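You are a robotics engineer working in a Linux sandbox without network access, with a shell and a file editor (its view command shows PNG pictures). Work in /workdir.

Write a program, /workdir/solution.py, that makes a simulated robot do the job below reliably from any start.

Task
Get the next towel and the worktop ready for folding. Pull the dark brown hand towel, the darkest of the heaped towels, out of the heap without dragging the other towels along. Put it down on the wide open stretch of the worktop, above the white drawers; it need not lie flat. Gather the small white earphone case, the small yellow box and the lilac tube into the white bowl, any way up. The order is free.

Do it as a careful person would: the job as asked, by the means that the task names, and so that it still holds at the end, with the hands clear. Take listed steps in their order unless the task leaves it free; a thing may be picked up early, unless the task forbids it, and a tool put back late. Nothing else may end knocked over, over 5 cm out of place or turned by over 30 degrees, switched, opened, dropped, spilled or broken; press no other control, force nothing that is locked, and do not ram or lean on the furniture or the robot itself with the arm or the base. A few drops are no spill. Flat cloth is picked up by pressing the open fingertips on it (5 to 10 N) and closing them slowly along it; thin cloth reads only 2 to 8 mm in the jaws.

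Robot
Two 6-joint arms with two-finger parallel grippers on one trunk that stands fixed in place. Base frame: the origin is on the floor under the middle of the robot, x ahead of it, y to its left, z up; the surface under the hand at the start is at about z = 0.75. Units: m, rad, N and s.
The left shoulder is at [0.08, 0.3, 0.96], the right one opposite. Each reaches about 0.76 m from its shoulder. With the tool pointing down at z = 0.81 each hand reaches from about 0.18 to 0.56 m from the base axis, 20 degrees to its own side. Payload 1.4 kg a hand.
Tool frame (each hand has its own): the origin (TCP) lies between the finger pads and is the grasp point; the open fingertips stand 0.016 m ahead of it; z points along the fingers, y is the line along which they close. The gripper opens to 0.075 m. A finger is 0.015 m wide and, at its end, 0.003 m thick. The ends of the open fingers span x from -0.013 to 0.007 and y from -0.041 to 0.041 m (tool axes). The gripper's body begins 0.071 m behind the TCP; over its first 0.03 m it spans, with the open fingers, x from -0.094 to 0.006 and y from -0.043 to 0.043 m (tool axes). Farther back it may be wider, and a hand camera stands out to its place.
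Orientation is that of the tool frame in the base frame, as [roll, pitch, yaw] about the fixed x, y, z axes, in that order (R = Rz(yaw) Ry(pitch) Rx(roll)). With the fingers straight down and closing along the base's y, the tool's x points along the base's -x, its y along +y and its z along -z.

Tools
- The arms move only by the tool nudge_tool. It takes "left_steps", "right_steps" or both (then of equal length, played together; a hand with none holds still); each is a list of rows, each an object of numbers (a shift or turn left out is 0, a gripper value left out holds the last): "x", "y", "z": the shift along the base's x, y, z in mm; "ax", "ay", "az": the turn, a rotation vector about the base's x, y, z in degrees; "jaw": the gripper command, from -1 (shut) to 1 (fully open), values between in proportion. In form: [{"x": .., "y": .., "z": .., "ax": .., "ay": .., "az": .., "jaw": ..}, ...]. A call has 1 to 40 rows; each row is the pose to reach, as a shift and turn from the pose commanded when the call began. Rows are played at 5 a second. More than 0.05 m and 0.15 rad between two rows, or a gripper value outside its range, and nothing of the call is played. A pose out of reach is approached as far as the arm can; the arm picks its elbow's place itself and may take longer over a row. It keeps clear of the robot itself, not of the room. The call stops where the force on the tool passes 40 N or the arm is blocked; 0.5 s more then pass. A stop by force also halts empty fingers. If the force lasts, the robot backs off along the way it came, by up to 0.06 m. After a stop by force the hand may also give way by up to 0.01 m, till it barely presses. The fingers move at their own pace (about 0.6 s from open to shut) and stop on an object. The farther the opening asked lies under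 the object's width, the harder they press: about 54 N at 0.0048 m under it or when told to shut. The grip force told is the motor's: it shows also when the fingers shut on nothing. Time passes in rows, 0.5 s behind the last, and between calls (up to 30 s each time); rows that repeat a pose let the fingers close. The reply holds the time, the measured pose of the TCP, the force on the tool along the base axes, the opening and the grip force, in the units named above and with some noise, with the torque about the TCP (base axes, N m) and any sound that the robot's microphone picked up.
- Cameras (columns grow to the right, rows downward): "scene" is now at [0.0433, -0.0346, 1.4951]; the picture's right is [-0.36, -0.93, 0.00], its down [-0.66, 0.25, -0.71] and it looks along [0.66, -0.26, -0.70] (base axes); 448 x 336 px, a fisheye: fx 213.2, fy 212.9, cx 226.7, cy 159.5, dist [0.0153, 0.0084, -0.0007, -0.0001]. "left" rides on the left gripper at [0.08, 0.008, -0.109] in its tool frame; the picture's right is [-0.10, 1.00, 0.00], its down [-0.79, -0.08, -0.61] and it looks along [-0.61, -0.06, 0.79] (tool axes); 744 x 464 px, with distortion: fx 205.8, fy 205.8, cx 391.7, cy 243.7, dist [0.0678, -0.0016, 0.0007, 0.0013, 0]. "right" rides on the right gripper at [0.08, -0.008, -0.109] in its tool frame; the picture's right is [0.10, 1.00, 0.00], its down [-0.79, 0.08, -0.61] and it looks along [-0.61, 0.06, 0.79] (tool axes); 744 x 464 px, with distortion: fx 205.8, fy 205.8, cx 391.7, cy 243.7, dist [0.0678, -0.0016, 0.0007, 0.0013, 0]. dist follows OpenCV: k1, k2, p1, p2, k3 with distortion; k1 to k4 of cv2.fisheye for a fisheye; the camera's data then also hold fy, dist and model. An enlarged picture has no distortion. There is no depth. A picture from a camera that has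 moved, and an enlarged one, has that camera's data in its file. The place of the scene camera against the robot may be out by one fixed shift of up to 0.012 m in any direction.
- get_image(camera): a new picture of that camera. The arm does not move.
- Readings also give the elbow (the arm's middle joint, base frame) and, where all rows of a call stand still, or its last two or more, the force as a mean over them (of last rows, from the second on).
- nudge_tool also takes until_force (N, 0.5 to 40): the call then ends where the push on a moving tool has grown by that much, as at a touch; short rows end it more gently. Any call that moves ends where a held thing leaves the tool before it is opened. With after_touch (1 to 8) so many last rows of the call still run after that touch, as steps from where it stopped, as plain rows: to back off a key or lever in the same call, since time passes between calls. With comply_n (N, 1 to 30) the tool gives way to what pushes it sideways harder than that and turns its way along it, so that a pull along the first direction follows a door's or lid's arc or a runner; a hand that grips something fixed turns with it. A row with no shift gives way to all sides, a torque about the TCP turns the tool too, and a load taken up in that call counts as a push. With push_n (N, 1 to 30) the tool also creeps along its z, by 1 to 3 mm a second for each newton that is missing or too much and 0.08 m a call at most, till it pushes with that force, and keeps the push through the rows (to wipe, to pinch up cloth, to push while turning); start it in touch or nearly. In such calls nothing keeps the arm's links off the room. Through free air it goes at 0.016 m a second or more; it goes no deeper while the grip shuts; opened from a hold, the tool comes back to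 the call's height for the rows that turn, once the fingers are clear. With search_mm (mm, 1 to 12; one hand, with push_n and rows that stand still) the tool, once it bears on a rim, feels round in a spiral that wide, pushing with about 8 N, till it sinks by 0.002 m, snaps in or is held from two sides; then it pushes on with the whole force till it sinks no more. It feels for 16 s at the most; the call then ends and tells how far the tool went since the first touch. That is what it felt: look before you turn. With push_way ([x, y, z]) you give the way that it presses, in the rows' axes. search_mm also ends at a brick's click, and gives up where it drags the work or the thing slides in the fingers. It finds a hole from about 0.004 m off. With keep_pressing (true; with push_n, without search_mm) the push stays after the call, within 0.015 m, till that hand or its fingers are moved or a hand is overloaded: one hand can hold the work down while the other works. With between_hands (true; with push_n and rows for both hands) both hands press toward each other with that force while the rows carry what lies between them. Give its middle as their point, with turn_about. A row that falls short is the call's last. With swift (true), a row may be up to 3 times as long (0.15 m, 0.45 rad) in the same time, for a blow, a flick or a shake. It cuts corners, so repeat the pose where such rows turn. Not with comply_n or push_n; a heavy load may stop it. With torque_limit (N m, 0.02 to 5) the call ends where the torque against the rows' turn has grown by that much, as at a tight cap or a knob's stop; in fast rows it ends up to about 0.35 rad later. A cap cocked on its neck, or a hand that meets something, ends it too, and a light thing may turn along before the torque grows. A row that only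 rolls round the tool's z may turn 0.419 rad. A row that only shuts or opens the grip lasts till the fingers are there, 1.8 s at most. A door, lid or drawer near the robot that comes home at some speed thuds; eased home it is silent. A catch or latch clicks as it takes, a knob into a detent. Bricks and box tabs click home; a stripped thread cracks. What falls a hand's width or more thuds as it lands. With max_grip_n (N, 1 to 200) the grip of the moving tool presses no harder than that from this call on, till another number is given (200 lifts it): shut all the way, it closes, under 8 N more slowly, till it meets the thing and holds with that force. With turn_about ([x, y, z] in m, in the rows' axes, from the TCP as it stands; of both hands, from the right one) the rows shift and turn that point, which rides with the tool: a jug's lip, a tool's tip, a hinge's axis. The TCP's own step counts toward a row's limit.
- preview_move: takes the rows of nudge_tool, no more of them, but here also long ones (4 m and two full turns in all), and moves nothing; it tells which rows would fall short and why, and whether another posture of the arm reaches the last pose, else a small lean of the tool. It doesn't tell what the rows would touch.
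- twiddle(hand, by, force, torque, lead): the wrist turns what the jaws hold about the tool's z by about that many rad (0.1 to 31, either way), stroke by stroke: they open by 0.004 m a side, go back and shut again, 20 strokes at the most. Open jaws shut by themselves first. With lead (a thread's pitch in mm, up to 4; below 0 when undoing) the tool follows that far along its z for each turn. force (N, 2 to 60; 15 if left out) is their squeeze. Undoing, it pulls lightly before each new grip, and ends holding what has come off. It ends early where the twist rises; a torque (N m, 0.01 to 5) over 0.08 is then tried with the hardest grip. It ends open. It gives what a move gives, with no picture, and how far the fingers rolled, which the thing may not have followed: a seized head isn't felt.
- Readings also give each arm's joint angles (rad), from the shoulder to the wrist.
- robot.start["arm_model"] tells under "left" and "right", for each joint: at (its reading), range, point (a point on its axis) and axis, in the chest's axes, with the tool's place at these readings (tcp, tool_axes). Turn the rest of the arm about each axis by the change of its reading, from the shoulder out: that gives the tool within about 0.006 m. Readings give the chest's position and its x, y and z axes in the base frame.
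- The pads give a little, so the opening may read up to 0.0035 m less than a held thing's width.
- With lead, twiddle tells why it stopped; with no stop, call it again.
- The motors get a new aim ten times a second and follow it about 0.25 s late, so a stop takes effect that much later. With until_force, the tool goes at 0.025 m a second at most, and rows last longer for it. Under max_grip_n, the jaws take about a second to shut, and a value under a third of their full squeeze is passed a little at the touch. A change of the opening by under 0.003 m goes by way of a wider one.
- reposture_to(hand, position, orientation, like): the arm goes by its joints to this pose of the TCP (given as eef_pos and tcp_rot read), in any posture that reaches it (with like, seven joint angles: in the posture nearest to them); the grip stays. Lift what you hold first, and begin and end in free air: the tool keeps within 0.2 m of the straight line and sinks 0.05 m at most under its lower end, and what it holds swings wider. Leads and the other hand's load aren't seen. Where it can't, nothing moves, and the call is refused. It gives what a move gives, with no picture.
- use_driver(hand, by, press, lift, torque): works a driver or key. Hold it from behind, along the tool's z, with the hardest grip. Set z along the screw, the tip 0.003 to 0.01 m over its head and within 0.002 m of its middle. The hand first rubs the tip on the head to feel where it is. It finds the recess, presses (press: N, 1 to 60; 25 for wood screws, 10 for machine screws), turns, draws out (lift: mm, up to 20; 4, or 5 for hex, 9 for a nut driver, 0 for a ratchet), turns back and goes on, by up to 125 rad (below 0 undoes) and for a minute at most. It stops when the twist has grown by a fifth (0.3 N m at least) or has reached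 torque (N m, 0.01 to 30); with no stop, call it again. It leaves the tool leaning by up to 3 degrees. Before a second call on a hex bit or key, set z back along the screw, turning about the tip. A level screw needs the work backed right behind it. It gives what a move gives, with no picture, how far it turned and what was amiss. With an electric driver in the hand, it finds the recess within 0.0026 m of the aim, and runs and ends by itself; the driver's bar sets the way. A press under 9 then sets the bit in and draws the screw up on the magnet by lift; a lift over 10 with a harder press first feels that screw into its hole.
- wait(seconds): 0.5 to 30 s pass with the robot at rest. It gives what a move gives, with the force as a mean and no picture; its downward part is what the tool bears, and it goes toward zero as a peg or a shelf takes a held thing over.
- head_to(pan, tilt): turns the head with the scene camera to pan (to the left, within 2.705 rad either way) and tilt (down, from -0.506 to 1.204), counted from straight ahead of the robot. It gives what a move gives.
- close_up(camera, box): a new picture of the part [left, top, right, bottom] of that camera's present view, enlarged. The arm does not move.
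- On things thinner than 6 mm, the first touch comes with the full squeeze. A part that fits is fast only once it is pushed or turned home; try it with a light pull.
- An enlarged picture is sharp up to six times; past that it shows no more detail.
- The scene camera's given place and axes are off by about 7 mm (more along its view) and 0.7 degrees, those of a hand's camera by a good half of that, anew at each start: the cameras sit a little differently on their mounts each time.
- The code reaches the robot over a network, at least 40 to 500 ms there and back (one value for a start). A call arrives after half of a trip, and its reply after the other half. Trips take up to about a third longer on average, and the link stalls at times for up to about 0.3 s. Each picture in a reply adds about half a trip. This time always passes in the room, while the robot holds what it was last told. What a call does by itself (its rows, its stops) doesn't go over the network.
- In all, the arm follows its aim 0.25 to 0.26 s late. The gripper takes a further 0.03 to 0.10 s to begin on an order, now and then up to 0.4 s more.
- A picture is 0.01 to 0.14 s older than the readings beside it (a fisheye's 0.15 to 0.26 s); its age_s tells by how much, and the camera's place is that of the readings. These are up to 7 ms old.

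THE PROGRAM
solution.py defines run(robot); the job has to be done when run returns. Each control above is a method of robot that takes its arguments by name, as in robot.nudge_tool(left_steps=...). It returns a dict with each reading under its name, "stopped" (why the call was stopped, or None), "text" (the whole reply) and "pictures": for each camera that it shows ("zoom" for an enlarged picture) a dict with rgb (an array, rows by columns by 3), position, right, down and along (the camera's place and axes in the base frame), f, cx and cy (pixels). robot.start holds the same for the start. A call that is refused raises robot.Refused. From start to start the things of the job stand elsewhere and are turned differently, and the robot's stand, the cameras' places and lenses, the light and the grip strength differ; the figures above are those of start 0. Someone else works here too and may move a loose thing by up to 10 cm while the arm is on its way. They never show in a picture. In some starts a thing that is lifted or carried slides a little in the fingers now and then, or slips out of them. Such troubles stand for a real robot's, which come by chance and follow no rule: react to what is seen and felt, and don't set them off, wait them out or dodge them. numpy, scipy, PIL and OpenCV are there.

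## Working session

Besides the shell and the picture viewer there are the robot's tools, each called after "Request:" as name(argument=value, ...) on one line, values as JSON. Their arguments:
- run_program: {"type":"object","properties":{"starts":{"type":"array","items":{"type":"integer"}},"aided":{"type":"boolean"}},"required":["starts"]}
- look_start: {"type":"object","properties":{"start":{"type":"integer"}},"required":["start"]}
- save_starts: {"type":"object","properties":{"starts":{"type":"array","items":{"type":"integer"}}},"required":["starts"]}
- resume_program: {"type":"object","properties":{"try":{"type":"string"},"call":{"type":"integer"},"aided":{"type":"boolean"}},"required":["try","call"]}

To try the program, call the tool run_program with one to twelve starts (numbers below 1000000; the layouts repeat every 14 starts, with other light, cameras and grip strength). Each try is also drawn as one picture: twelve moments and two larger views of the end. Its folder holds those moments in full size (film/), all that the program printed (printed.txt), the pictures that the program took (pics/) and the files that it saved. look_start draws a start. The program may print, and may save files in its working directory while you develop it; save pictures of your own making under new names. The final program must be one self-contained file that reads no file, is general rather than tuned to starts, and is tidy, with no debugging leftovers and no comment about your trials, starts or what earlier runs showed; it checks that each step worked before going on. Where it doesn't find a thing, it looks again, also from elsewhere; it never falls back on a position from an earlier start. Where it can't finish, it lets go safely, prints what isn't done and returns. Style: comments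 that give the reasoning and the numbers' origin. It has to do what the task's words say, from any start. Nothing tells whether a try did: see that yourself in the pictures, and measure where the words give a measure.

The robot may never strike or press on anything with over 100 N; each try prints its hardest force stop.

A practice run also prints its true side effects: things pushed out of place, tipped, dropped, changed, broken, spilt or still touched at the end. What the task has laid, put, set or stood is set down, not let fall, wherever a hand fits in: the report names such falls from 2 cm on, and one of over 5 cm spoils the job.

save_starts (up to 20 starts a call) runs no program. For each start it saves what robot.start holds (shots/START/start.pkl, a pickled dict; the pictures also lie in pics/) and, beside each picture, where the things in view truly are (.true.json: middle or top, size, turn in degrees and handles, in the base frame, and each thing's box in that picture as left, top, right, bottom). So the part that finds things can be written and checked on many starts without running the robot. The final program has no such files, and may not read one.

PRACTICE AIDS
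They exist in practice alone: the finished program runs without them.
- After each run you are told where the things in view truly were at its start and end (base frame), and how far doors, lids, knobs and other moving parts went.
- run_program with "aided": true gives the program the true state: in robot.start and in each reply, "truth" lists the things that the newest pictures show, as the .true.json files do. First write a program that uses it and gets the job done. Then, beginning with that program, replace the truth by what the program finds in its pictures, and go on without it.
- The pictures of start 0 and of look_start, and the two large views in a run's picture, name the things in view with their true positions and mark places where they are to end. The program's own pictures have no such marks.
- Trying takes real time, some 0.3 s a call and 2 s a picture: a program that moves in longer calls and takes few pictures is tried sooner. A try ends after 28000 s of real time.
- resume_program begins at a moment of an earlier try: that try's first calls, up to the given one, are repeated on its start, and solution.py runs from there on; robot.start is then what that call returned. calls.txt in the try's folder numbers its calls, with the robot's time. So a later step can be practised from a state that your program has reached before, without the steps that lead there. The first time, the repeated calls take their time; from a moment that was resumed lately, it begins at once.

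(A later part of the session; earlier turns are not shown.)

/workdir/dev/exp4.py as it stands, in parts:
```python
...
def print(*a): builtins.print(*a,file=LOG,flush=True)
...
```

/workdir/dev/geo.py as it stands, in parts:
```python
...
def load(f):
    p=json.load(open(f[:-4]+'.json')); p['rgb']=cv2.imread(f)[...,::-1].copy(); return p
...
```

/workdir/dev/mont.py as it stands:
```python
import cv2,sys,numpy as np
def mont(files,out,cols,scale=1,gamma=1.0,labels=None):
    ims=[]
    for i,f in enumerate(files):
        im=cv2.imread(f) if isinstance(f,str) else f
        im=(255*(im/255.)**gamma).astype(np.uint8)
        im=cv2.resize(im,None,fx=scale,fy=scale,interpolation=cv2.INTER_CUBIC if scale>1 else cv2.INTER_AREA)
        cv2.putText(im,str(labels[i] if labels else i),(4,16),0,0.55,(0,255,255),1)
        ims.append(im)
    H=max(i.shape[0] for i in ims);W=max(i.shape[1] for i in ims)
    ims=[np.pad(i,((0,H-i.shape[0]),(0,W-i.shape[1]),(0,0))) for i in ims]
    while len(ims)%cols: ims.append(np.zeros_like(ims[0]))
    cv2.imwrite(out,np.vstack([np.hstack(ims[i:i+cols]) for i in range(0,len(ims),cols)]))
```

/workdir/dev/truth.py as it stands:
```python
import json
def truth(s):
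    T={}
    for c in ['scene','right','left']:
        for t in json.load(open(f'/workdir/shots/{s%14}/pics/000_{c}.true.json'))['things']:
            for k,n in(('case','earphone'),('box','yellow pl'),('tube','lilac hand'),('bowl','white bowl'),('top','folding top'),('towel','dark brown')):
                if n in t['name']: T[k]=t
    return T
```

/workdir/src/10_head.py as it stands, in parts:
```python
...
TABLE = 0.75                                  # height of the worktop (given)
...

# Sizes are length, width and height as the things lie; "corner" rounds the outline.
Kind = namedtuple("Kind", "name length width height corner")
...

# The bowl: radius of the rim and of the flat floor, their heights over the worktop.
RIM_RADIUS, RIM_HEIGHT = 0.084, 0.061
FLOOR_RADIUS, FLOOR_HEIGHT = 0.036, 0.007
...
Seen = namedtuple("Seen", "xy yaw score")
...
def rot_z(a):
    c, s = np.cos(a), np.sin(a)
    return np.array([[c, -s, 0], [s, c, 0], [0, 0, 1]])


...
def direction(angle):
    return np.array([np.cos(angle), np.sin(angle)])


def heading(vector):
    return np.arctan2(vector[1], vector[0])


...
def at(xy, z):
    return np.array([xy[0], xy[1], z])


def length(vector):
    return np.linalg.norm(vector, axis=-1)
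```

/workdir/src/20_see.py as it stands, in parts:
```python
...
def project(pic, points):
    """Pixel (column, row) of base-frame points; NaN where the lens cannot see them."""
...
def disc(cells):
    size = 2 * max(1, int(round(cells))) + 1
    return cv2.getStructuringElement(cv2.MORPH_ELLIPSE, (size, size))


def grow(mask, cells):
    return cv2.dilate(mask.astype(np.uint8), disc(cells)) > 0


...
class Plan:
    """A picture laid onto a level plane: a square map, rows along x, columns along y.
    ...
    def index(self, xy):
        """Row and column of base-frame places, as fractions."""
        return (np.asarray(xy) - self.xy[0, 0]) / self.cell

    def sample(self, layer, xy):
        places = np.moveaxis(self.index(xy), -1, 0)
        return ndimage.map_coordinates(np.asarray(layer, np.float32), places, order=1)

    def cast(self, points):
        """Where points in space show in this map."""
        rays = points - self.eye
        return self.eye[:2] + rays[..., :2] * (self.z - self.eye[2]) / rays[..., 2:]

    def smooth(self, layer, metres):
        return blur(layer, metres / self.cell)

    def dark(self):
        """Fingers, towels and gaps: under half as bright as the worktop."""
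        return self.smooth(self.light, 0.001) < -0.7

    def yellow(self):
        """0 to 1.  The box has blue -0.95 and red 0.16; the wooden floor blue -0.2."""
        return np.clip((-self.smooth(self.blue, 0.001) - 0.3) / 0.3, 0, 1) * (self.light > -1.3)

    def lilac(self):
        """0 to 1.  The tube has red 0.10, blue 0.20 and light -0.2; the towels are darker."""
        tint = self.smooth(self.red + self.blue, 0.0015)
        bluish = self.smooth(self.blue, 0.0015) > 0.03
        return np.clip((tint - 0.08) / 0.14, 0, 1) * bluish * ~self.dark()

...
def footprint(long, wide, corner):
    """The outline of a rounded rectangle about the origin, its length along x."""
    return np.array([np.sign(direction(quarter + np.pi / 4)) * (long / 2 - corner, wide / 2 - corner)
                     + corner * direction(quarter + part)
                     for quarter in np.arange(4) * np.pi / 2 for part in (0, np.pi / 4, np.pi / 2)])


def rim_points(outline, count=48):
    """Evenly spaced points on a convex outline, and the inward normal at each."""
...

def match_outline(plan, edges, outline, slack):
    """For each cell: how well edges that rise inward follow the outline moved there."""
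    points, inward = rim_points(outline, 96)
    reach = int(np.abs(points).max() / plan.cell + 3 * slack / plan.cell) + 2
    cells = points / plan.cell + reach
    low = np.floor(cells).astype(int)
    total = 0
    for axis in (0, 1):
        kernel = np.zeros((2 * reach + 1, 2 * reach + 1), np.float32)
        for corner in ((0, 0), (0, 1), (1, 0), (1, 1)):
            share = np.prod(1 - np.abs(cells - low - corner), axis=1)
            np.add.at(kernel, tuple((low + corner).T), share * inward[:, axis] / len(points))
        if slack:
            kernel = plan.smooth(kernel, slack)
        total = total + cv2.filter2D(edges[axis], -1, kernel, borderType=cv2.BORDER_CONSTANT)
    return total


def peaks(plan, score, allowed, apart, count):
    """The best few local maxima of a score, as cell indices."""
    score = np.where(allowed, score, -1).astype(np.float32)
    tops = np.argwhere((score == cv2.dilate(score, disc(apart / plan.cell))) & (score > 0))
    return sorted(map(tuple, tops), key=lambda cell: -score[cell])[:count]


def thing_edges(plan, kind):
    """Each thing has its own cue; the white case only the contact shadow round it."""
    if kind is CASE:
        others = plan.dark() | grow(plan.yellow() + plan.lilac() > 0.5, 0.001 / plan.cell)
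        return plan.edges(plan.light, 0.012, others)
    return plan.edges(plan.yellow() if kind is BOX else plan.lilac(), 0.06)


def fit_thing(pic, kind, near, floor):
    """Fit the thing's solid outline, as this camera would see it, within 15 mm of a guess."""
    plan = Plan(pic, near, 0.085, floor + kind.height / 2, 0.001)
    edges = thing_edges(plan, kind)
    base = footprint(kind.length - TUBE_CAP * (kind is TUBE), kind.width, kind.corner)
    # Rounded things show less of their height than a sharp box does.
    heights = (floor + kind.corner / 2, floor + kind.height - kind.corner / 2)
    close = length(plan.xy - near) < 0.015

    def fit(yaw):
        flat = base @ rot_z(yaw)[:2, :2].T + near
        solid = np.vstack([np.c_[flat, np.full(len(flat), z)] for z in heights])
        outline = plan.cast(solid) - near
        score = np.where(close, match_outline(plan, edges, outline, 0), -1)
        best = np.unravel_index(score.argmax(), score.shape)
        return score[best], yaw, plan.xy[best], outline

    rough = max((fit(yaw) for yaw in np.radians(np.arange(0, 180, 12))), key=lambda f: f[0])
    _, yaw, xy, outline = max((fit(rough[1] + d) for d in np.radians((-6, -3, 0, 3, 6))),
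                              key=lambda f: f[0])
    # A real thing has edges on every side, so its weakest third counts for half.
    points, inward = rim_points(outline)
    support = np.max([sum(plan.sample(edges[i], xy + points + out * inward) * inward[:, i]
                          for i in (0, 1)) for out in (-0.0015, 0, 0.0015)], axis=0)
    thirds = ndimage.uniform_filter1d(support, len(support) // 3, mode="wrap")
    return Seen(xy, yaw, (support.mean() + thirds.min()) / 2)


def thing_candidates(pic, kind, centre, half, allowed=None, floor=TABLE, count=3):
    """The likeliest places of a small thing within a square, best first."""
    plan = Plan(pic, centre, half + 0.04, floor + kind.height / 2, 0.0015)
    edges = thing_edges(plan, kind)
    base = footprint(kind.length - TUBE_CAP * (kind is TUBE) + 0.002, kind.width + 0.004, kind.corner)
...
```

```bash
cd /workdir && cat dev/exp4.py dev/exp3.py dev/fake.py dev/v1.py; ls runs/006_start14 runs/006_start14/pics; cat runs/006_start14/log.txt | head -80
```

```text
LOG=open('log.txt','w')
import builtins
def print(*a): builtins.print(*a,file=LOG,flush=True)
def travel(b,h,p,R,jaw=None):
    p0,R0=b.cmd[h]; q0=ik(h,p0,R0,-.3); q1=ik(h,p,R,0)
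    for n in range(2,200):
        P=[fk(h,q0+(q1-q0)*k/n) for k in range(n+1)]
        if all(np.linalg.norm(a[0]-c[0])<.045 and Rot.from_matrix(a[1]@c[1].T).magnitude()<.14 for a,c in zip(P,P[1:])): break
    P=P[1:]
    while P:
        rows=path_rows(b,h,P[:40])
        if jaw is not None:
            for r in rows: r['jaw']=jaw
        b.last=b.r.nudge_tool(**{h+'_steps':rows}); b.cmd[h]=P[:40][-1]; P=P[40:]
    q,Q=b.pose(h)
    print('travel',h,b.last['time_s'],p,'err',np.round((q-p)*1000,1),np.round(np.degrees(Rot.from_matrix(Q@R.T).as_rotvec()),1),b.last['stopped'])
def park(b,h):
    a=-1.65 if h=='right' else 0.6
    travel(b,h,AXIS[h]+[.32*np.cos(a),.32*np.sin(a),.06],tool(a,.1),1)
def wrap(a): return (a+np.pi)%(2*np.pi)-np.pi
def run(robot):
    T=time.time()
    b=Bot(robot); L=layout(robot.start); print('layout',L)
    def shot(tag,cam,box=None):
        r=robot.get_image(camera=cam) if box is None else robot.close_up(camera=cam,box=box)
        r=dict(r); r['state']={k:v for k,v in b.last.items() if k not in('pictures','truth','text')}
        return b.keep(tag,r)
    park(b,'right'); park(b,'left')
    b.last=robot.head_to(pan=-0.95,tilt=0.8); shot('heap','scene'); shot('heap','scene',[127,60,327,260])
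    b.last=robot.head_to(pan=-0.2,tilt=0.92); shot('wide','scene'); r=shot('wide','scene',[117,50,337,270])
    for x in(137,217):
        for y in(95,165): shot('tile','scene',[x,y,x+100,y+100])
    h='right'
    for i,(name,w) in enumerate((('earphone',.031),('yellow',.028),('lilac',.021))):
        t=thing(shot('pre','scene'),name) or thing(r,name); c=np.array(t['centre']); rad=np.arctan2(*(c-AXIS[h])[1::-1])
        ya=np.radians(t['yaw']+(0 if name=='earphone' else 90)); ya=rad+wrap(2*(ya-rad))/2
        for l in np.arange(0,1,.05):
            R=tool(ya,l,rad)
            if all(ik(h,c+[0,0,z],R) is not None for z in(0,.12)): break
        print(name,c,'yaw',np.degrees(ya),'lean',np.degrees(l))
        travel(b,h,c+[0,0,.12],R,jaw=.6); t2=thing(shot('high '+name,h),name)
        if t2: c=np.array(t2['centre'])
        b.go(h,c+[0,0,.055],R); t2=thing(shot('low '+name,h),name)
        if t2 and np.linalg.norm(c-t2['centre'])>.01: print('MOVED',c,t2['centre']); continue
        b.go(h,[c[0],c[1],.755],R,step=.006,until_force=5); shot('touch '+name,h)
        b.go(h,b.pose(h)[0]+[0,0,.003],R)
        b.last=robot.nudge_tool(right_steps=[dict(jaw=-1)]*3,max_grip_n=20); print('closed',b.last['right_width'],b.last['right_finger_force'],b.last['right_eef_pos'])
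        z0=b.pose(h)[0][2]
        b.go(h,c+[0,0,.12],R); t3=thing(shot('held '+name,h),name); print('held',t3 and t3['centre'],b.pose(h)[0])
        bw=np.array(thing(r,'bowl')['centre']); rad=np.arctan2(*(bw-AXIS[h])[1::-1])
        side=[0,1.3,-1.3][(L+i)%3]
        q=bw+Rz(rad)@[[0,0,0],[0,.025,0],[0,-.025,0]][i]; q[2]=.775
        for l in np.arange(0,1.2,.03):
            R=tool(rad+side,l,rad)
            if all(ik(h,q+[0,0,z],R) is not None for z in(0,.11)): break
        print('bowl',bw,'side',side,'lean',np.degrees(l))
        travel(b,h,q+[0,0,.11],R); t3=thing(shot('bowl '+name,h),'bowl'); shot('bowl '+name,'scene',[117,50,337,270])
        if t3 and np.linalg.norm(bw-t3['centre'])>.02: print('BOWL MOVED',bw,t3['centre']); break
        b.go(h,q+[0,0,.06],R)
        b.go(h,[q[0],q[1],z0],R,step=.006,until_force=4); t3=thing(shot('down '+name,h),name); print('down',b.pose(h)[0],t3 and (t3['centre'],t3['tilt']))
        b.last=robot.nudge_tool(right_steps=[dict(jaw=(w+.012)/.0375-1)]*3)
        b.go(h,q+[0,0,.11],step=.02); r2=shot('after '+name,h); t3=thing(r2,name); print('after',t3 and (t3['centre'],t3['tilt']),thing(r2,'bowl'))
        b.cmd[h]=b.pose(h)
    park(b,'right'); shot('end','scene',[117,50,337,270])
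    print('real',time.time()-T)
    b.save()
STRAT={0:('upper',[(0,0,.5)],.025),
       1:('upper',[(.2,0,.1),(.2,.05,.5)],.025),
       3:('both',[(0,0,.5)],.025),
       8:('both',[(.22,0,.03),(.22,.05,.45)],.025),
       9:('upper',[(-.03,-.02,.15),(-.08,-.06,.55)],.025),
       12:('lower',[(.05,.02,.55)],.025)}
def run(robot):
    T=time.time()
    b=Bot(robot); L=layout(robot.start); grip,way,step=STRAT[L]; print('layout',L,STRAT[L])
    top=thing(robot.start,'folding top'); a0=np.radians(top['yaw']+135); M=Rz(a0)
    W=lambda p: M@(np.array(p)-[.644,-.276,.75])+top['top']
    robot.head_to(pan=-0.9+a0,tilt=0.9)
    yaw=np.radians(-62)+a0; R=tool(yaw,np.radians(15)); jaw=1
    g=W([0.395,-0.605,0.775])
    if grip=='both': g=W([0.400,-0.600,0.77]); R=R@Rx(np.radians(13))
    if grip=='lower': g=W([0.420,-0.588,0.765]); R=R@Rx(np.radians(10)); jaw=0.
    print('finger heights',(R@[0,.037,0])[2],R[:,1])
    b.go('right',g+[0,0,0.15],R,jaw=jaw)
    r=robot.get_image(camera='right'); t0={t['name']:np.array(t['centre']) for t in r['truth'] if 'towel' in t['name']}
    print('real',time.time()-T)
    b.go('right',g+[0,0,0.03],R)
    print('real',time.time()-T)
    b.go('right',g+[0,0,-0.015],R,step=0.015)
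    print('real',time.time()-T)
    b.last=robot.nudge_tool(right_steps=[dict(jaw=float(j)) for j in np.linspace(jaw-.3,-1,6)]+[dict(jaw=-1)])
    print('closed',b.last['time_s'],b.last['right_width'],b.last['right_eef_pos'],'real',time.time()-T)
    robot.get_image(camera='right')
    p,Rc=b.cmd['right']; pts=[p]+[g+M@np.array(w) for w in way]; P=[]
    for a,c in zip(pts,pts[1:]):
        n=int(np.ceil(np.linalg.norm(c-a)/step)); P+=[a+(c-a)*k/n for k in range(1,n+1)]
    Re,l=feasible('right',P[-1],yaw); 
    rad=np.arctan2(*(P[0]-AXIS['right'])[1::-1])
    poses=[]; leans=[feasible('right',q,yaw,.26)[1] for q in P]
    for i in range(len(P)-2,-1,-1): leans[i]=max(leans[i],leans[i+1]-0.1)
    for i in range(1,len(P)): leans[i]=max(leans[i],leans[i-1])
    for q,l in zip(P,leans):
        Rt=tool(yaw,l,np.arctan2(*(q-AXIS['right'])[1::-1])); w=Rot.from_matrix(Rt@Rc.T).as_rotvec(); n=np.linalg.norm(w)
        Rc=rv(w*min(1,.14/max(n,1e-9)))@Rc; poses.append((q,Rc))
    for part in np.array_split(np.arange(len(poses)),3):
        ps=[poses[i] for i in part]
        b.last=robot.nudge_tool(right_steps=path_rows(b,'right',ps)); b.cmd['right']=ps[-1]
        print('t',b.last['time_s'],'cmd',ps[-1][0]-g,'is',b.pose('right')[0]-g,'w',b.last['right_width'],b.last['right_ft_force'],b.last['stopped'],'real',time.time()-T)
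        r=robot.close_up(camera='scene',box=[110,40,350,280])
        for t in r['truth']:
            if t['name'] in t0: print('    ',t['name'],M.T@(t['centre']-t0[t['name']]),round(float(np.linalg.norm(t['centre']-t0[t['name']])),3))
    robot.get_image(camera='right')
import sys,json,pickle,numpy as np
sys.path.insert(0,'/workdir')
import solution as S
from scipy.spatial.transform import Rotation as Rot
class Fake:
    """checks row limits and reach, no physics"""
    class Refused(Exception): pass
    def __init__(s,n):
        s.start=pickle.load(open(f'/workdir/shots/{n}/start.pkl','rb'))
        T={}
        for c in ['scene','right','left']:
            for t in json.load(open(f'/workdir/shots/{n}/pics/000_{c}.true.json'))['things']: T[t['name']]=t
        s.start['truth']=list(T.values()); s.st=dict(s.start)
    def nudge_tool(s,swift=False,**kw):
        for h in('left','right'):
            rows=kw.get(h+'_steps')
            if not rows: continue
            assert len(rows)<=40
            p0=np.array(s.st[h+'_eef_pos']);R0=S.rpy(s.st[h+'_tcp_rot']);pp,RR=p0,R0
            for r in rows:
                p=p0+np.array([r.get(k,0) for k in 'xyz'])/1000;R=S.rv(np.radians([r.get(k,0) for k in('ax','ay','az')]))@R0
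                m=3 if swift else 1
                assert np.linalg.norm(p-pp)<=.05*m and Rot.from_matrix(R@RR.T).magnitude()<=.15*m,(p-pp,Rot.from_matrix(R@RR.T).magnitude())
                if S.ik(h,p,R,0) is None: print('UNREACHABLE',p)
                pp,RR=p,R
            s.st=dict(s.st); s.st[h+'_eef_pos']=p.tolist(); s.st[h+'_tcp_rot']=Rot.from_matrix(R).as_euler('xyz').tolist(); s.st['time_s']+=len(rows)*.2+.6
        return s.st
    def __getattr__(s,n): return lambda **k: s.st
for n in sys.argv[1:]: S.run(Fake(int(n)))
import sys,glob,time;sys.path.insert(0,'dev')
from geo import load
from truth import truth
from mont import mont
exec(open('src/10_head.py').read()+open('src/20_see.py').read())
o=[]
for s in [14,16,19,22,24,26]:
    T=truth(s); d=f'runs/006_start{s}/pics/'
    for f in [d+'009_zoom.png']+sorted(glob.glob(d+'*right.png'))[1:3]:
        pl=Plan(load(f),np.array(T['case']['centre'][:2]),.06,.7635,.001); e=thing_edges(pl,CASE)
        g=np.clip(128+pl.light*300,0,255).astype(np.uint8); o.append(np.dstack([g]*3))
        o.append(cv2.cvtColor(np.dstack([(np.arctan2(e[0],e[1])%(2*np.pi))*90/np.pi,np.full(g.shape,255),np.hypot(*e)*255]).astype(np.uint8),cv2.COLOR_HSV2BGR))
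mont(o,'view/a.png',6,1.7,1)
runs/006_start14:
calls.txt
film
film.png
log.txt
pics
printed.txt
solution.py

runs/006_start14/pics:
000_left.json
000_left.png
000_right.json
000_right.png
000_scene.json
000_scene.png
005_scene.json
005_scene.png
006_zoom.json
006_zoom.png
008_scene.json
008_scene.png
009_zoom.json
009_zoom.png
010_zoom.json
010_zoom.png
011_zoom.json
011_zoom.png
012_zoom.json
012_zoom.png
013_zoom.json
013_zoom.png
014_scene.json
014_scene.png
017_right.json
017_right.png
019_right.json
019_right.png
021_right.json
021_right.png
027_right.json
027_right.png
029_right.json
029_right.png
030_zoom.json
030_zoom.png
034_right.json
034_right.png
037_right.json
037_right.png
038_scene.json
038_scene.png
layout 0
travel right 3.0 [ 0.0347 -0.619   1.02  ] err [ 0.1 -1.3  0.9] [-0.3  0.2  0.2] None
travel left 4.8 [0.3241 0.4807 1.02  ] err [-3.1  0.8 -0.4] [ 0.1  0.2 -0.1] None
earphone [ 0.285 -0.19   0.763] yaw 86.0 lean 0.0
travel right 15.5 [ 0.285 -0.19   0.883] err [-0.4  1.4  0.2] [ 0.   0.4 -0.4] None
go right t=16.9 cmd [ 0.285 -0.19   0.818] err mm [0.2 3.  2.1] deg [ 0.5 -0.5 -0.2] F [0.2, 0.4, 2.8] w 0.0598 g 0.1 stop None
go right t=20.5 cmd [ 0.285 -0.19   0.755] err mm [ 0.   1.6 11.4] deg [ 0.2  0.  -0.1] F [-2.0, 0.3, 1.1] w 0.0598 g 0.1 stop stopped in row 11 (right hand): the force on the tool changed by as much as was asked; the commanded pose now lies on the row's line, as far along as the tool got
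go right t=21.6 cmd [ 0.285  -0.1884  0.7694] err mm [-1.5 -1.9 -2. ] deg [-0.3  0.3 -0.1] F [1.5, 2.1, -3.3] w 0.0598 g 0.1 stop None
closed 0.0304 15.9 [0.2838, -0.1902, 0.7677]
go right t=26.5 cmd [ 0.285 -0.19   0.883] err mm [-2.4 -2.1 -4.2] deg [-0.6  0.7  0.4] F [1.3, 1.0, -3.3] w 0.0304 g 16.7 stop None
held [0.284, -0.192, 0.874] [ 0.2826 -0.1921  0.8788]
bowl [ 0.643 -0.007  0.781] side 0 lean 44.69070802020421
travel right 29.6 [ 0.643 -0.007  0.885] err [-4.1 -0.9  1.3] [-0.6  0.8  0.2] None
go right t=31.2 cmd [ 0.643 -0.007  0.835] err mm [-2.5 -0.1  3.6] deg [-0.3  0.2  0.4] F [1.5, 1.3, 0.9] w 0.0304 g 16.2 stop None
go right t=32.3 cmd [ 0.643  -0.007   0.7677] err mm [-3.2 -1.  69.5] deg [-0.4  0.5  0.3] F [-2.8, -0.9, -0.4] w 0.0304 g 16.1 stop stopped in row 2 (right hand): the force on the tool changed by as much as was asked; the commanded pose now lies on the row's line, as far along as the tool got
down [ 0.6398 -0.008   0.8372] ([0.641, -0.007, 0.833], 45)
go right t=35.4 cmd [ 0.643 -0.007  0.885] err mm [4.3 1.8 7.2] deg [ 0.7 -1.3  0. ] F [5.8, 2.5, 0.4] w 0.0427 g 0.0 stop None
after ([0.65, -0.021, 0.77], 0) {'name': 'white bowl', 'centre': [0.644, -0.007, 0.781], 'size': [0.17, 0.166, 0.061], 'yaw': -120.0, 'tilt': 0, 'foot_top_z': [0.75, 0.811]}
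yellow [ 0.438 -0.081  0.763] yaw -40.00000000000002 lean 0.0
```

View /workdir/start0/pics/000_scene.png

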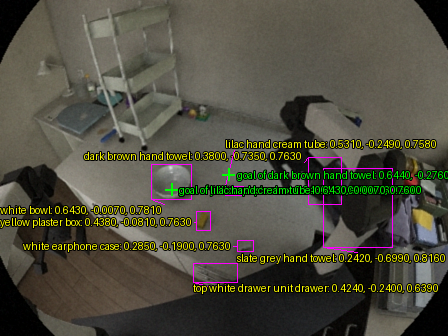

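```bash
cd /workdir && cat > dev/v2.py <<'EOF'
import sys,glob,time;sys.path.insert(0,'dev')
from geo import load
from truth import truth
from mont import mont
exec(open('src/10_head.py').read()+open('src/20_see.py').read())
o=[]
for s in [14,15,16,17,18,19,20,21,22,23,24,26]:
    T=truth(s); d=f'runs/006_start{s}/pics/'
    for f in [d+'009_zoom.png']+sorted(glob.glob(d+'*right.png'))[1:3]:
        pl=Plan(load(f),np.array(T['case']['centre'][:2]),.06,.7635,.001)
        g=np.clip(160+pl.light*200,0,255).astype(np.uint8); o.append(np.dstack([g]*3))
mont(o,'view/a.png',6,1.7,1)
EOF
python3 dev/v2.py
```

```text
(no output)
```

View /workdir/view/a.png

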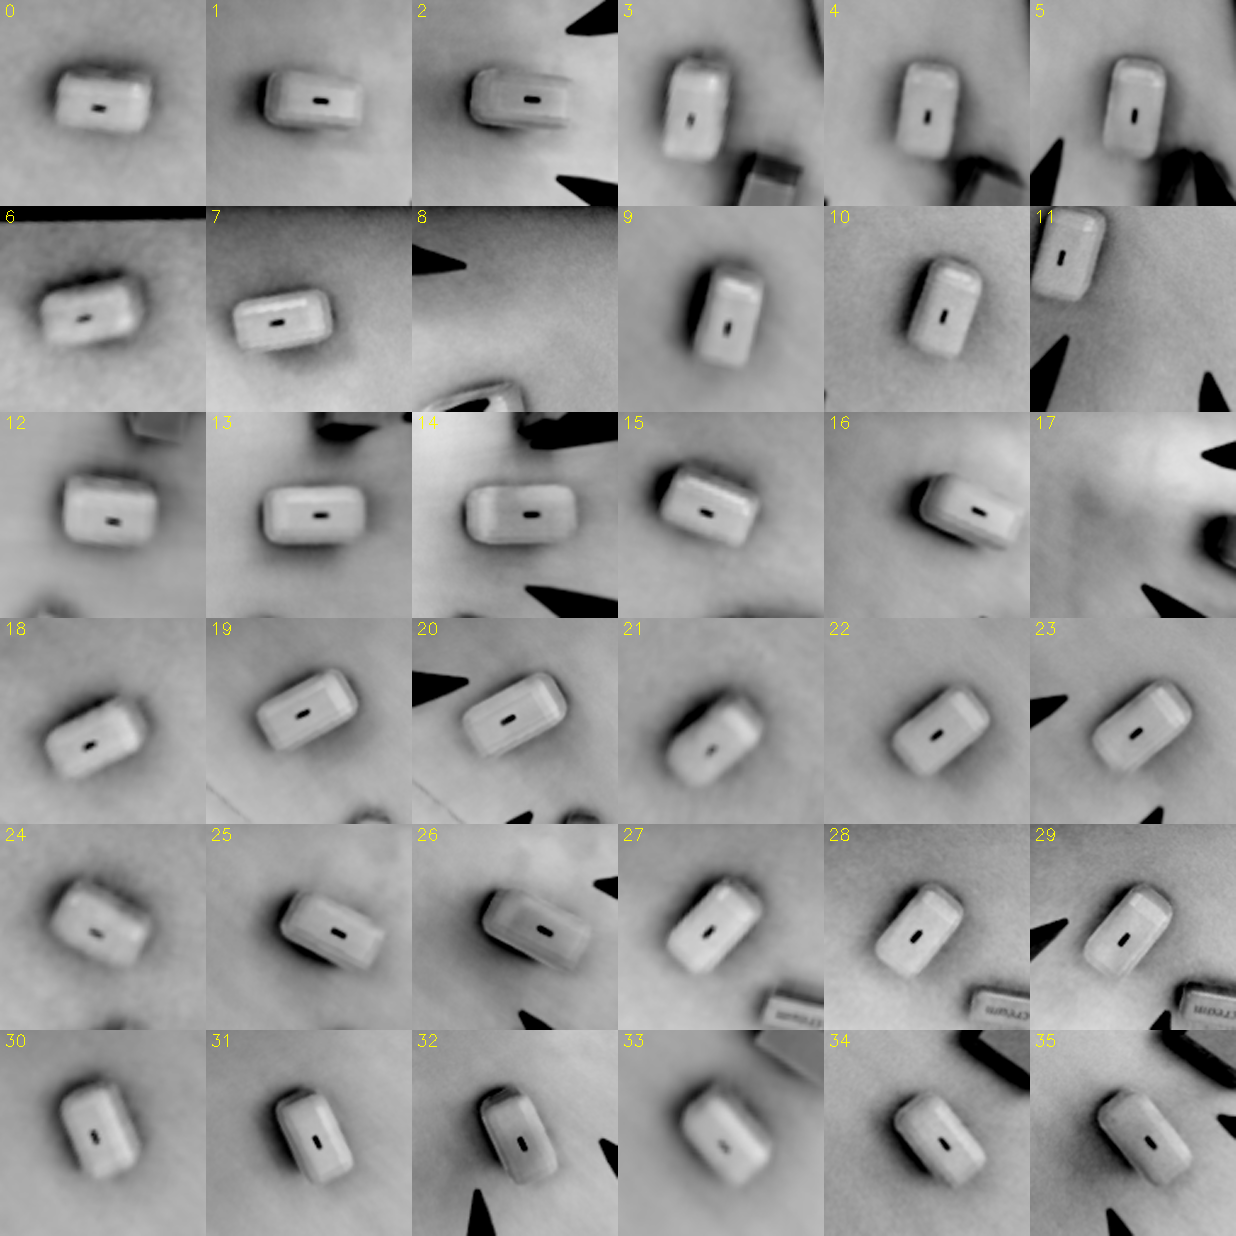

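```bash
cd /workdir && python3 - <<'EOF'
import re
s=open('src/20_see.py').read()
a=s.index('    def dark(self):'); b=s.index('    def yellow(self):')
s=s[:a]+'''    def dark(self):
        """Fingers, towels and gaps: under 40 % as bright as the worktop."""
        return self.smooth(self.light, 0.001) < -0.9

'''+s[b:]
a=s.index('def match_outline('); b=s.index('def peaks(')
s=s[:a]+'''def facing(plan, edges, slack):
    """For each of 16 headings: how strongly an edge within `slack` of a cell rises that way."""
    strength = np.hypot(*edges) + 1e-6
    layers = []
    for x, y in direction(np.arange(16) * np.pi / 8).T:
        # The fourth power of the cosine leaves half at 33 degrees off the heading.
        layer = strength * np.clip((edges[0] * x + edges[1] * y) / strength, 0, 1) ** 4
        layer = layer.astype(np.float32)
        layers.append(cv2.dilate(layer, disc(slack / plan.cell)) if slack else layer)
    return layers


def match_outline(plan, layers, outline, count=36):
    """For each cell: how well edges that rise inward follow the outline moved there.

    A real thing has edges on every side, so the weakest third counts for half.
    """
    points, inward = rim_points(outline, count)
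    headings = np.round(heading(inward.T) / (np.pi / 8)).astype(int) % 16
    size = layers[0].shape[::-1]
    moved = [cv2.warpAffine(layers[k], np.array([[1, 0, -y], [0, 1, -x]]), size)
             for k, (x, y) in zip(headings, points / plan.cell)]
    sixths = np.array([sum(moved[i:i + count // 6]) for i in range(0, count, count // 6)]) * 6 / count
    return (sixths.mean(0) + (sixths + np.roll(sixths, 1, 0)).min(0) / 2) / 2


'''+s[b:]
a=s.index('def thing_edges(')
s=s[:a]+'''def thing_edges(plan, kind):
    """Each thing has its own cue; the white case only the contact shadow round it."""
    if kind is CASE:
        # The case is about as light as the worktop and has no tint.
        others = grow(plan.yellow() + plan.lilac() > 0.5, 0.002 / plan.cell)
        return plan.edges(np.maximum(plan.light, -0.9), FAINT, others)
    return plan.edges(plan.yellow() if kind is BOX else plan.lilac(), 0.06)


def fit_thing(pic, kind, near, floor):
    """Fit the thing's solid outline, as this camera would see it, within 15 mm of a guess."""
    plan = Plan(pic, near, 0.07, floor + kind.height / 2, 0.001)
    edges = thing_edges(plan, kind)
    exact, loose = facing(plan, edges, 0), facing(plan, edges, 0.002)
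    layers = [(a + b) / 2 for a, b in zip(exact, loose)]
    base = footprint(kind.length - kind.margin[0], kind.width - kind.margin[1], kind.corner)
    # Rounded things show less of their height than a sharp box does.
    heights = (floor + kind.corner / 2, floor + kind.height - kind.corner / 2)
    close = length(plan.xy - near) < 0.015

    def fit(yaw, layers=layers):
        flat = base @ rot_z(yaw)[:2, :2].T + near
        solid = np.vstack([np.c_[flat, np.full(len(flat), z)] for z in heights])
        score = np.where(close, match_outline(plan, layers, plan.cast(solid) - near), -1)
        best = np.unravel_index(score.argmax(), score.shape)
        return Seen(plan.xy[best], yaw, score[best])

    rough = best_of(fit(yaw) for yaw in np.radians(np.arange(0, 180, 12)))
    fine = best_of(fit(rough.yaw + turn) for turn in np.radians((-6, -3, 0, 3, 6)))
    return fine._replace(score=fit(fine.yaw, loose).score)


def best_of(candidates):
    return max(candidates, key=lambda seen: seen.score, default=None)


def thing_candidates(pic, kind, centre, half, allowed=None, floor=TABLE, count=3):
    """The likeliest places of a small thing within a square, best first."""
    plan = Plan(pic, centre, half + 0.04, floor + kind.height / 2, 0.002)
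    layers = facing(plan, thing_edges(plan, kind), 0.004)
    base = footprint(kind.length - kind.margin[0] + 0.003, kind.width - kind.margin[1] + 0.003, kind.corner)
    score = np.max([match_outline(plan, layers, base @ rot_z(yaw)[:2, :2].T, 24)
                    for yaw in np.radians(np.arange(0, 180, 18))], axis=0)
    where = plan.seen & (np.abs(plan.xy - centre).max(-1) <= half)
    if allowed is not None:
        where &= allowed(plan.xy)
    fits = [fit_thing(pic, kind, plan.xy[cell], floor) for cell in peaks(plan, score, where, 0.02, count)]
    return sorted(fits, key=lambda seen: -seen.score)


def bowl_candidate(pic, centre, half):
    """The best circle of the rim's size that is brighter than what lies outside it."""
    plan = Plan(pic, centre, half + RIM_RADIUS + 0.02, TABLE + RIM_HEIGHT, 0.002)
    layers = facing(plan, plan.edges(plan.light, 0.012, plan.dark() | (plan.yellow() > 0.5)), 0)
    circle = direction(np.linspace(0, 2 * np.pi, 64, endpoint=False)).T
    where = plan.seen & (np.abs(plan.xy - centre).max(-1) <= half)
    found = []
    # The camera's height and tilt are a little off, so the rim may look 6 % smaller or larger.
    for radius in RIM_RADIUS * np.linspace(0.94, 1.06, 9):
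        score = np.where(where, match_outline(plan, layers, radius * circle, 60), -1)
        best = np.unravel_index(score.argmax(), score.shape)
        found.append(Seen(plan.xy[best], radius, score[best]))
    return best_of(found)


'''
open('src/20_see.py','w').write(s)
s=open('src/10_head.py').read()
a=s.index('# Sizes are'); b=s.index('# The bowl:')
s=s[:a]+'''# Length, width and height as the things lie.  "corner" rounds the outline; by "margin"
# the length and width look smaller in pictures (rounded edges, the tube's white cap).
Kind = namedtuple("Kind", "name length width height corner margin")
CASE = Kind("white earphone case", 0.052, 0.031, 0.027, 0.007, (0.002, 0.003))
BOX = Kind("yellow box", 0.060, 0.028, 0.026, 0.001, (0, 0))
TUBE = Kind("lilac tube", 0.075, 0.021, 0.016, 0.004, (0.009, 0))
KINDS = (CASE, BOX, TUBE)
FAINT = 0.025

'''+s[b:]
s=s.replace('0.084, 0.061','0.085, 0.061')
open('src/10_head.py','w').write(s)
EOF
python3 dev/test_see.py
```

```text
14 bowl 0.77  3mm r0.086 |case 0.83  1mm  -5 f0.74 |box 0.94  2mm   1 f0.00 |tube 0.93  3mm   0 f0.00 2.2
   hand |case 0.64  2mm  -2 f0.61 |case 0.38  0mm  -8 f0.37
15 bowl 0.88 14mm r0.086 |case 0.83 16mm   6 f0.71 |box 0.95 16mm   1 f0.00 |tube 0.93 14mm  -0 f0.00 2.4
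   hand |case 0.85  3mm  -3 f0.33 |case 0.74  1mm  -6 f0.40
16 bowl 0.84  5mm r0.086 |case 0.84  6mm  -7 f0.64 |box 0.95  1mm   1 f0.00 |tube 0.93  3mm  -0 f0.05 2.1
   hand |case 0.90 15mm  -7 f0.53 |case ---- ---- --- f0.51
17 bowl 0.77  9mm r0.088 |case 0.77  8mm  -4 f0.66 |box 0.92  4mm   0 f0.00 |tube 0.94  6mm  -1 f0.00 2.1
   hand |case 0.87 12mm  -4 f0.34 |case ---- ---- --- f0.91
18 bowl 0.69  7mm r0.088 |case 0.86  5mm  -2 f0.33 |box 0.92  7mm  -1 f0.00 |tube 0.93  6mm  -1 f0.29 2.1
   hand |case 0.91  2mm   4 f0.38 |case 0.86  2mm   4 f0.47
19 bowl 0.78 10mm r0.086 |case 0.87  6mm   3 f0.67 |box 0.93  6mm   2 f0.00 |tube 0.91 12mm   0 f0.00 2.1
   hand |case 0.55 25mm   6 f0.40 |case ---- ---- --- f0.59
20 bowl 0.85 13mm r0.088 |case 0.86 11mm  -5 f0.63 |box 0.94 13mm   0 f0.00 |tube 0.93  9mm  -1 f0.00 2.1
   hand |case 0.89  7mm   1 f0.37 |case 0.85  4mm  -2 f0.26
21 bowl 0.79 12mm r0.088 |case 0.83 12mm  -5 f0.61 |box 0.90 14mm   1 f0.00 |tube 0.93 17mm   1 f0.00 2.1
   hand |case 0.89 11mm  -2 f0.24 |case 0.86  7mm  -5 f0.33
22 bowl 0.86  4mm r0.089 |case 0.80  0mm   6 f0.60 |box 0.96  2mm   1 f0.00 |tube 0.90  7mm   0 f0.02 2.1
   hand |case 0.76 13mm   9 f0.34 |case 0.52 11mm   9 f0.47
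23 bowl 0.84  6mm r0.086 |case 0.91  3mm  -3 f0.63 |box 0.94  4mm  -3 f0.00 |tube 0.94  7mm  -2 f0.00 1.8
   hand |case 0.91  4mm   0 f0.43 |case 0.71  1mm   3 f0.42
24 bowl 0.85  1mm r0.086 |case 0.86  2mm   1 f0.60 |box 0.94  1mm   1 f0.00 |tube 0.94  2mm  -2 f0.00 2.0
   hand |case 0.75  4mm   4 f0.40 |case 0.57  1mm   7 f0.45
26 bowl 0.73  4mm r0.086 |case 0.81  5mm   4 f0.57 |box 0.90  3mm  -0 f0.00 |tube 0.94  7mm  -1 f0.00 2.1
   hand |case 0.84  9mm  -2 f0.33 |case 0.75  7mm   4 f0.42
```

```bash
cd /workdir && cat > dev/v3.py <<'EOF'
import sys,glob,time;sys.path.insert(0,'dev')
from geo import load
from truth import truth
from mont import mont
exec(open('src/10_head.py').read()+open('src/20_see.py').read())
o=[]
for s in [14,15,17,18,22,26]:
    T=truth(s); d=f'runs/006_start{s}/pics/'
    p=load(d+'009_zoom.png'); im=(255*(p['rgb'][...,::-1]/255.)**.7).astype(np.uint8).copy()
    for c in thing_candidates(p,CASE,np.array([.45,0]),.4,None,count=6):
        u=project(p,at(c.xy,.76)).astype(int); cv2.circle(im,tuple(u),16,(0,0,255),1); cv2.putText(im,'%.2f'%c.score,tuple(u+[12,-12]),0,.4,(0,255,255))
    o.append(im)
mont(o,'view/a.png',3,1.1,1)
EOF
python3 dev/v3.py
```

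```text
(no output)
```

View /workdir/view/a.png

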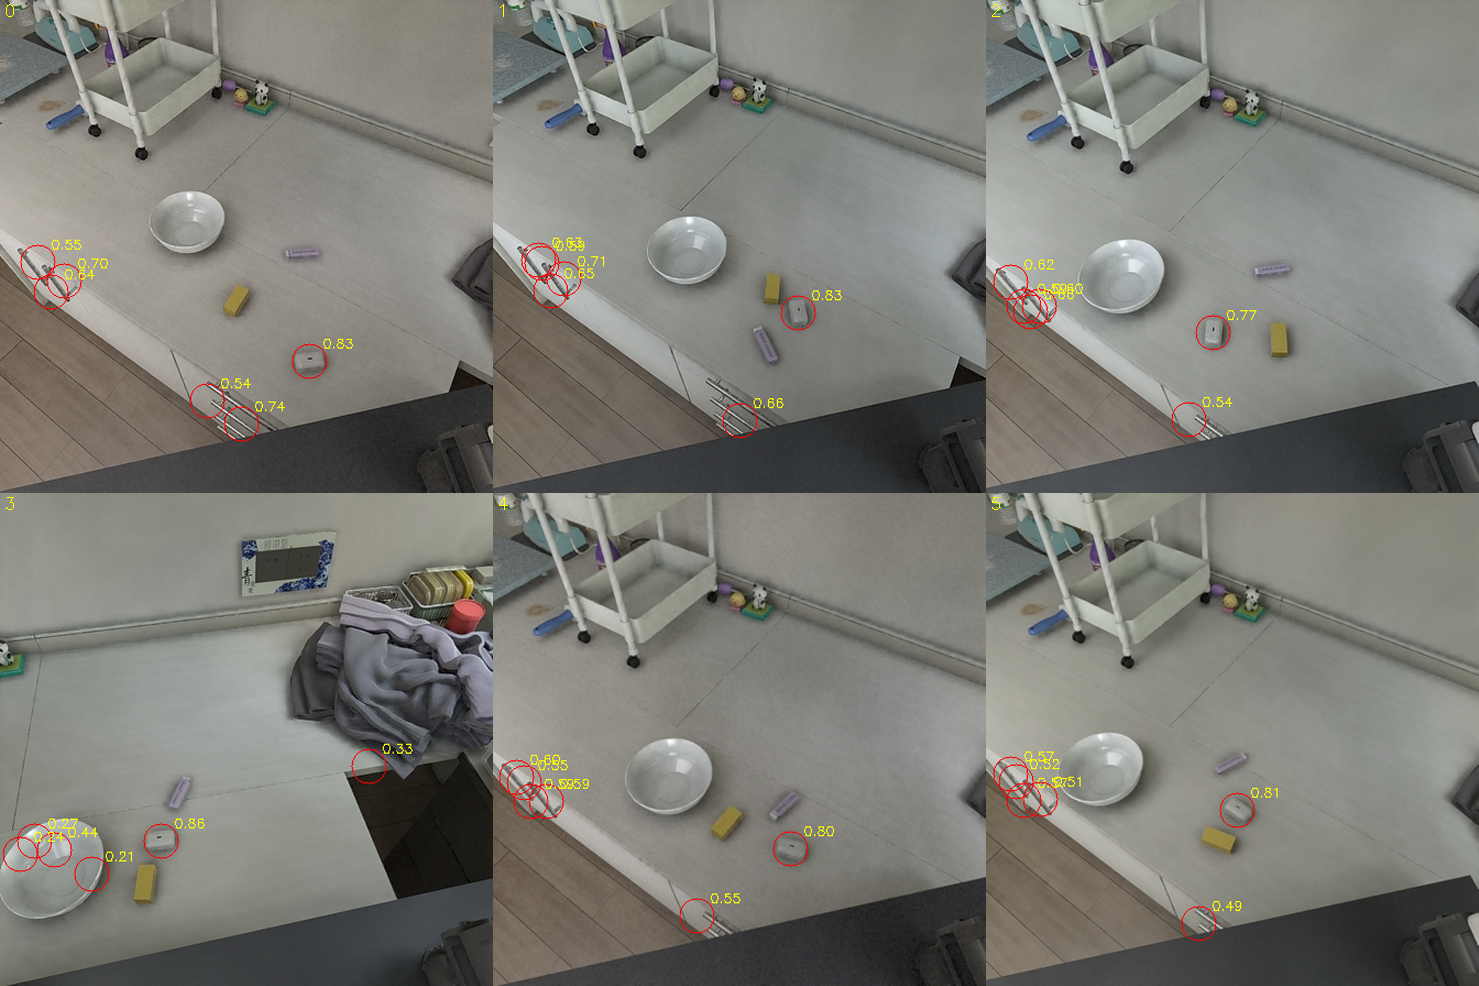

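```bash
cd /workdir && python3 - <<'EOF'
s=open('src/20_see.py').read()
a=s.index('def fit_thing('); b=s.index('def best_of(')
s=s[:a]+'''def slot_marks(plan):
    """0 to 1: small dark marks, like the 8 x 3 mm socket on top of the case."""
    light = plan.smooth(plan.light, 0.0008)
    closed = cv2.morphologyEx(light, cv2.MORPH_CLOSE, disc(0.004 / plan.cell))
    return np.clip(plan.smooth(closed - light, 0.001) / 0.25, 0, 1) * (closed > -0.5)


def clutter(plan, xy):
    """The usual fine detail within 35 mm of a place: 0.01 on bare worktop, 0.05 at handles."""
    detail = np.abs(plan.smooth(plan.light, 0.0008) - plan.smooth(plan.light, 0.003))
    return np.median(detail[length(plan.xy - xy) < 0.035])


def fit_thing(pic, kind, near, floor):
    """Fit the thing's solid outline, as this camera would see it, within 15 mm of a guess."""
    plan = Plan(pic, near, 0.07, floor + kind.height / 2, 0.001)
    edges = thing_edges(plan, kind)
    exact, loose = facing(plan, edges, 0), facing(plan, edges, 0.002)
    blended = [(a + b) / 2 for a, b in zip(exact, loose)]
    base = footprint(kind.length - kind.margin[0], kind.width - kind.margin[1], kind.corner)
    # Rounded things show less of their height than a sharp box does.
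    heights = (floor + kind.corner / 2, floor + kind.height - kind.corner / 2)
    bonus = np.where(length(plan.xy - near) < 0.015, 0.0, -2.0)
    if kind is CASE:
        # Under the hand's shadow part of the outline fades, but the socket never does.
        top = plan.cast(at(near, floor + kind.height)) - near
        bonus += 0.3 * plan.sample(slot_marks(plan), plan.xy + top)

    def fit(yaw, layers=blended):
        flat = base @ rot_z(yaw)[:2, :2].T + near
        solid = np.vstack([np.c_[flat, np.full(len(flat), z)] for z in heights])
        score = match_outline(plan, layers, plan.cast(solid) - near) + bonus
        best = np.unravel_index(score.argmax(), score.shape)
        return Seen(plan.xy[best], yaw, score[best])

    rough = best_of(fit(yaw) for yaw in np.radians(np.arange(0, 180, 12)))
    fine = best_of(fit(rough.yaw + turn) for turn in np.radians((-6, -3, 0, 3, 6)))
    score = fit(fine.yaw, loose).score
    if kind is CASE:
        if DBG is not None: DBG.append((fine.xy, score, clutter(plan, fine.xy)))
        score -= 20 * max(0, clutter(plan, fine.xy) - 0.025)
    return fine._replace(score=score)


'''+s[b:]
s=s.replace('''    where = plan.seen & (np.abs(plan.xy - centre).max(-1) <= half)
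    if allowed is not None:''','''    if kind is CASE:
        score += 0.3 * cv2.dilate(slot_marks(plan), disc(0.012 / plan.cell))
    where = plan.seen & (np.abs(plan.xy - centre).max(-1) <= half)
    if allowed is not None:''')
open('src/20_see.py','w').write(s)
EOF
cat > dev/v4.py <<'EOF'
import sys,glob,time;sys.path.insert(0,'dev')
from geo import load
from truth import truth
exec(open('src/10_head.py').read()+open('src/20_see.py').read())
for s in [14,15,16,17,18,19,20,21,22,23,24,26]:
    T=truth(s); d=f'runs/006_start{s}/pics/'; c=np.array(T['case']['centre'][:2])
    for f,ce,h,n in [(d+'009_zoom.png',np.array([.45,0]),.4,8)]+[(f,c,.12,3) for f in sorted(glob.glob(d+'*right.png'))[1:4]]:
        DBG=[]; thing_candidates(load(f),CASE,ce,h,count=n)
        print(s,f[-13:-4],' '.join(f"{'*' if length(x-c)<.03 else ''}{sc:.2f}/{cl:.3f}" for x,sc,cl in DBG))
EOF
python3 dev/v4.py
```

```text
14 /009_zoom *1.13/0.022 0.87/0.054 0.69/0.023 0.90/0.056 0.71/0.037 0.71/0.051 0.85/0.072 0.55/0.017
14 017_right *0.94/0.015 0.62/0.035 0.54/0.035
14 019_right *0.68/0.016 0.41/0.008 0.46/0.007
14 021_right *0.91/0.048 *0.56/0.041 0.40/0.006
15 /009_zoom *1.13/0.021 0.77/0.082 0.71/0.023 0.73/0.038 0.85/0.045 0.74/0.044 0.76/0.039 0.58/0.038
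15 016_right *1.15/0.020 0.37/0.005 0.37/0.011
15 018_right *1.04/0.019 0.24/0.008 0.28/0.009
15 021_right *1.11/0.054 0.65/0.018 0.39/0.015
16 /009_zoom *1.14/0.024 0.94/0.044 0.88/0.050 0.75/0.020 0.78/0.071 0.55/0.038 0.84/0.050 0.72/0.018
16 016_right *1.20/0.023 0.38/0.006 0.53/0.023
16 018_right 0.44/0.032 0.43/0.016 0.51/0.022
16 021_right 0.21/0.006
17 /009_zoom *1.07/0.022 0.89/0.045 0.66/0.058 0.85/0.043 0.67/0.028 0.71/0.073 0.58/0.019 0.78/0.042
17 017_right *1.15/0.023 0.35/0.007 0.36/0.015
17 019_right 1.21/0.028 0.31/0.024 0.37/0.011
17 022_right 0.98/0.022 0.30/0.015 0.45/0.009
18 /009_zoom *1.16/0.021 0.44/0.009 0.15/0.008 0.33/0.018 0.24/0.010 0.34/0.010 0.25/0.009 0.26/0.010
18 017_right *1.21/0.022 0.31/0.004 0.35/0.009
18 019_right *1.16/0.020 0.39/0.016 0.41/0.016
18 021_right *1.11/0.018 0.43/0.017 0.37/0.015
19 /009_zoom *1.17/0.023 0.93/0.052 0.90/0.047 0.75/0.023 0.71/0.075 0.83/0.049 0.59/0.037 0.55/0.012
19 016_right *0.84/0.016 0.52/0.007 0.40/0.016
19 019_right 0.88/0.018 0.59/0.007 0.56/0.024
19 022_right 0.83/0.031 0.35/0.009 0.34/0.008
20 /009_zoom *1.16/0.021 0.93/0.046 0.83/0.055 0.80/0.070 0.77/0.065 0.54/0.033 0.70/0.020 0.56/0.010
20 016_right *1.19/0.021 0.46/0.010 0.44/0.005
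20 018_right *1.15/0.019 0.40/0.041 0.38/0.009
20 021_right *1.00/0.041 0.48/0.016 0.55/0.031
21 /009_zoom *1.13/0.022 0.77/0.051 0.60/0.037 0.65/0.031 0.70/0.021 0.60/0.045 0.64/0.051 0.58/0.033
21 016_right *1.19/0.022 0.39/0.005 0.24/0.005
21 019_right *1.16/0.022 0.28/0.008 0.21/0.011
21 021_right *1.14/0.047 *0.43/0.038 0.61/0.023
22 /009_zoom *1.10/0.018 0.90/0.043 0.87/0.045 0.78/0.057 0.68/0.025 0.73/0.045 0.72/0.022 0.71/0.016
22 016_right *1.06/0.018 0.31/0.012 0.46/0.006
22 019_right *0.82/0.015 0.46/0.008 0.23/0.017
22 021_right *0.88/0.052 *0.43/0.017 0.32/0.007
23 /009_zoom *1.21/0.025 0.90/0.044 0.65/0.066 0.89/0.048 0.70/0.063 0.72/0.027 0.80/0.054 0.77/0.021
23 016_right *1.21/0.025 0.43/0.008 0.34/0.007
23 019_right *1.01/0.023 0.52/0.019 0.32/0.010
23 021_right *0.81/0.055 0.62/0.042 0.48/0.012
24 /009_zoom *1.16/0.019 0.73/0.045 0.59/0.027 0.74/0.020 0.64/0.034 0.64/0.037 0.62/0.026 0.29/0.013
24 016_right *1.05/0.020 0.46/0.027 0.39/0.004
24 019_right *0.87/0.017 0.48/0.016 0.30/0.007
24 021_right *0.65/0.058 0.46/0.011 0.48/0.024
26 /009_zoom *1.09/0.018 0.84/0.041 0.84/0.044 0.85/0.071 0.58/0.022 0.80/0.059 0.72/0.070 0.50/0.015
26 016_right *1.14/0.021 0.51/0.008 0.43/0.008
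26 019_right *1.05/0.018 0.36/0.012 0.42/0.010
26 022_right *0.84/0.047 0.54/0.038 0.46/0.015
```

```bash
cd /workdir && sed -i '/if DBG is not None/d; s/score -= 20 \* max(0, clutter(plan, fine.xy) - 0.025)/score -= 15 * max(0, clutter(plan, fine.xy) - 0.028)/' src/20_see.py && cat > dev/v5.py <<'EOF'
import sys,glob,time,json;sys.path.insert(0,'dev')
from geo import load
from truth import truth
from mont import mont
exec(open('src/10_head.py').read()+open('src/20_see.py').read())
o=[]
for s in [14,15,16,17,18,19,20,21,22,23,24,26]:
    T=truth(s); d=f'runs/006_start{s}/pics/'; c=np.array(T['bowl']['centre'][:2])
    fs=sorted(glob.glob(d+'*right.png'))
    for f in fs:
        p=load(f); 
        n=int(f[-13:-10])
        if glob.glob(d+f'{n+1:03d}_zoom.png') and n>20 and n<60 and glob.glob(d+f'{n-2:03d}_right.png'):
            b=bowl_candidate(p,c,.12)
            print(s,n,np.round(p['position'],2),f"{b.score:.2f} r{b.yaw:.3f}",np.round((b.xy-c)*1000))
            im=(255*(p['rgb'][...,::-1]/255.)**.7).astype(np.uint8).copy()
            ring=project(p,np.c_[b.xy+b.yaw*direction(np.linspace(0,6.28,60)).T,np.full(60,.811)])
            for u in ring[np.isfinite(ring).all(1)]: cv2.circle(im,tuple(u.astype(int)),1,(0,0,255),-1)
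            o.append(im[:,120:-120]); break
mont(o,'view/a.png',4,.75,1)
EOF
python3 dev/v5.py
```

```text
14 29 [ 0.52 -0.08  0.91] 0.41 r0.089 [6. 6.]
15 28 [ 0.55 -0.1   0.98] 0.37 r0.086 [ 2. 12.]
16 33 [0.39 0.   0.95] 0.34 r0.090 [12. 32.]
17 34 [0.5  0.02 0.98] 0.40 r0.085 [-14.   6.]
18 28 [0.38 0.15 0.98] 0.55 r0.090 [ 6. 14.]
19 34 [0.39 0.01 0.94] 0.24 r0.088 [ 0. 34.]
22 28 [0.39 0.06 0.99] 0.56 r0.090 [ 4. 12.]
24 53 [0.45 0.02 0.99] 0.51 r0.081 [-2.  6.]
26 29 [0.43 0.05 0.91] 0.27 r0.086 [ 0. 20.]
```

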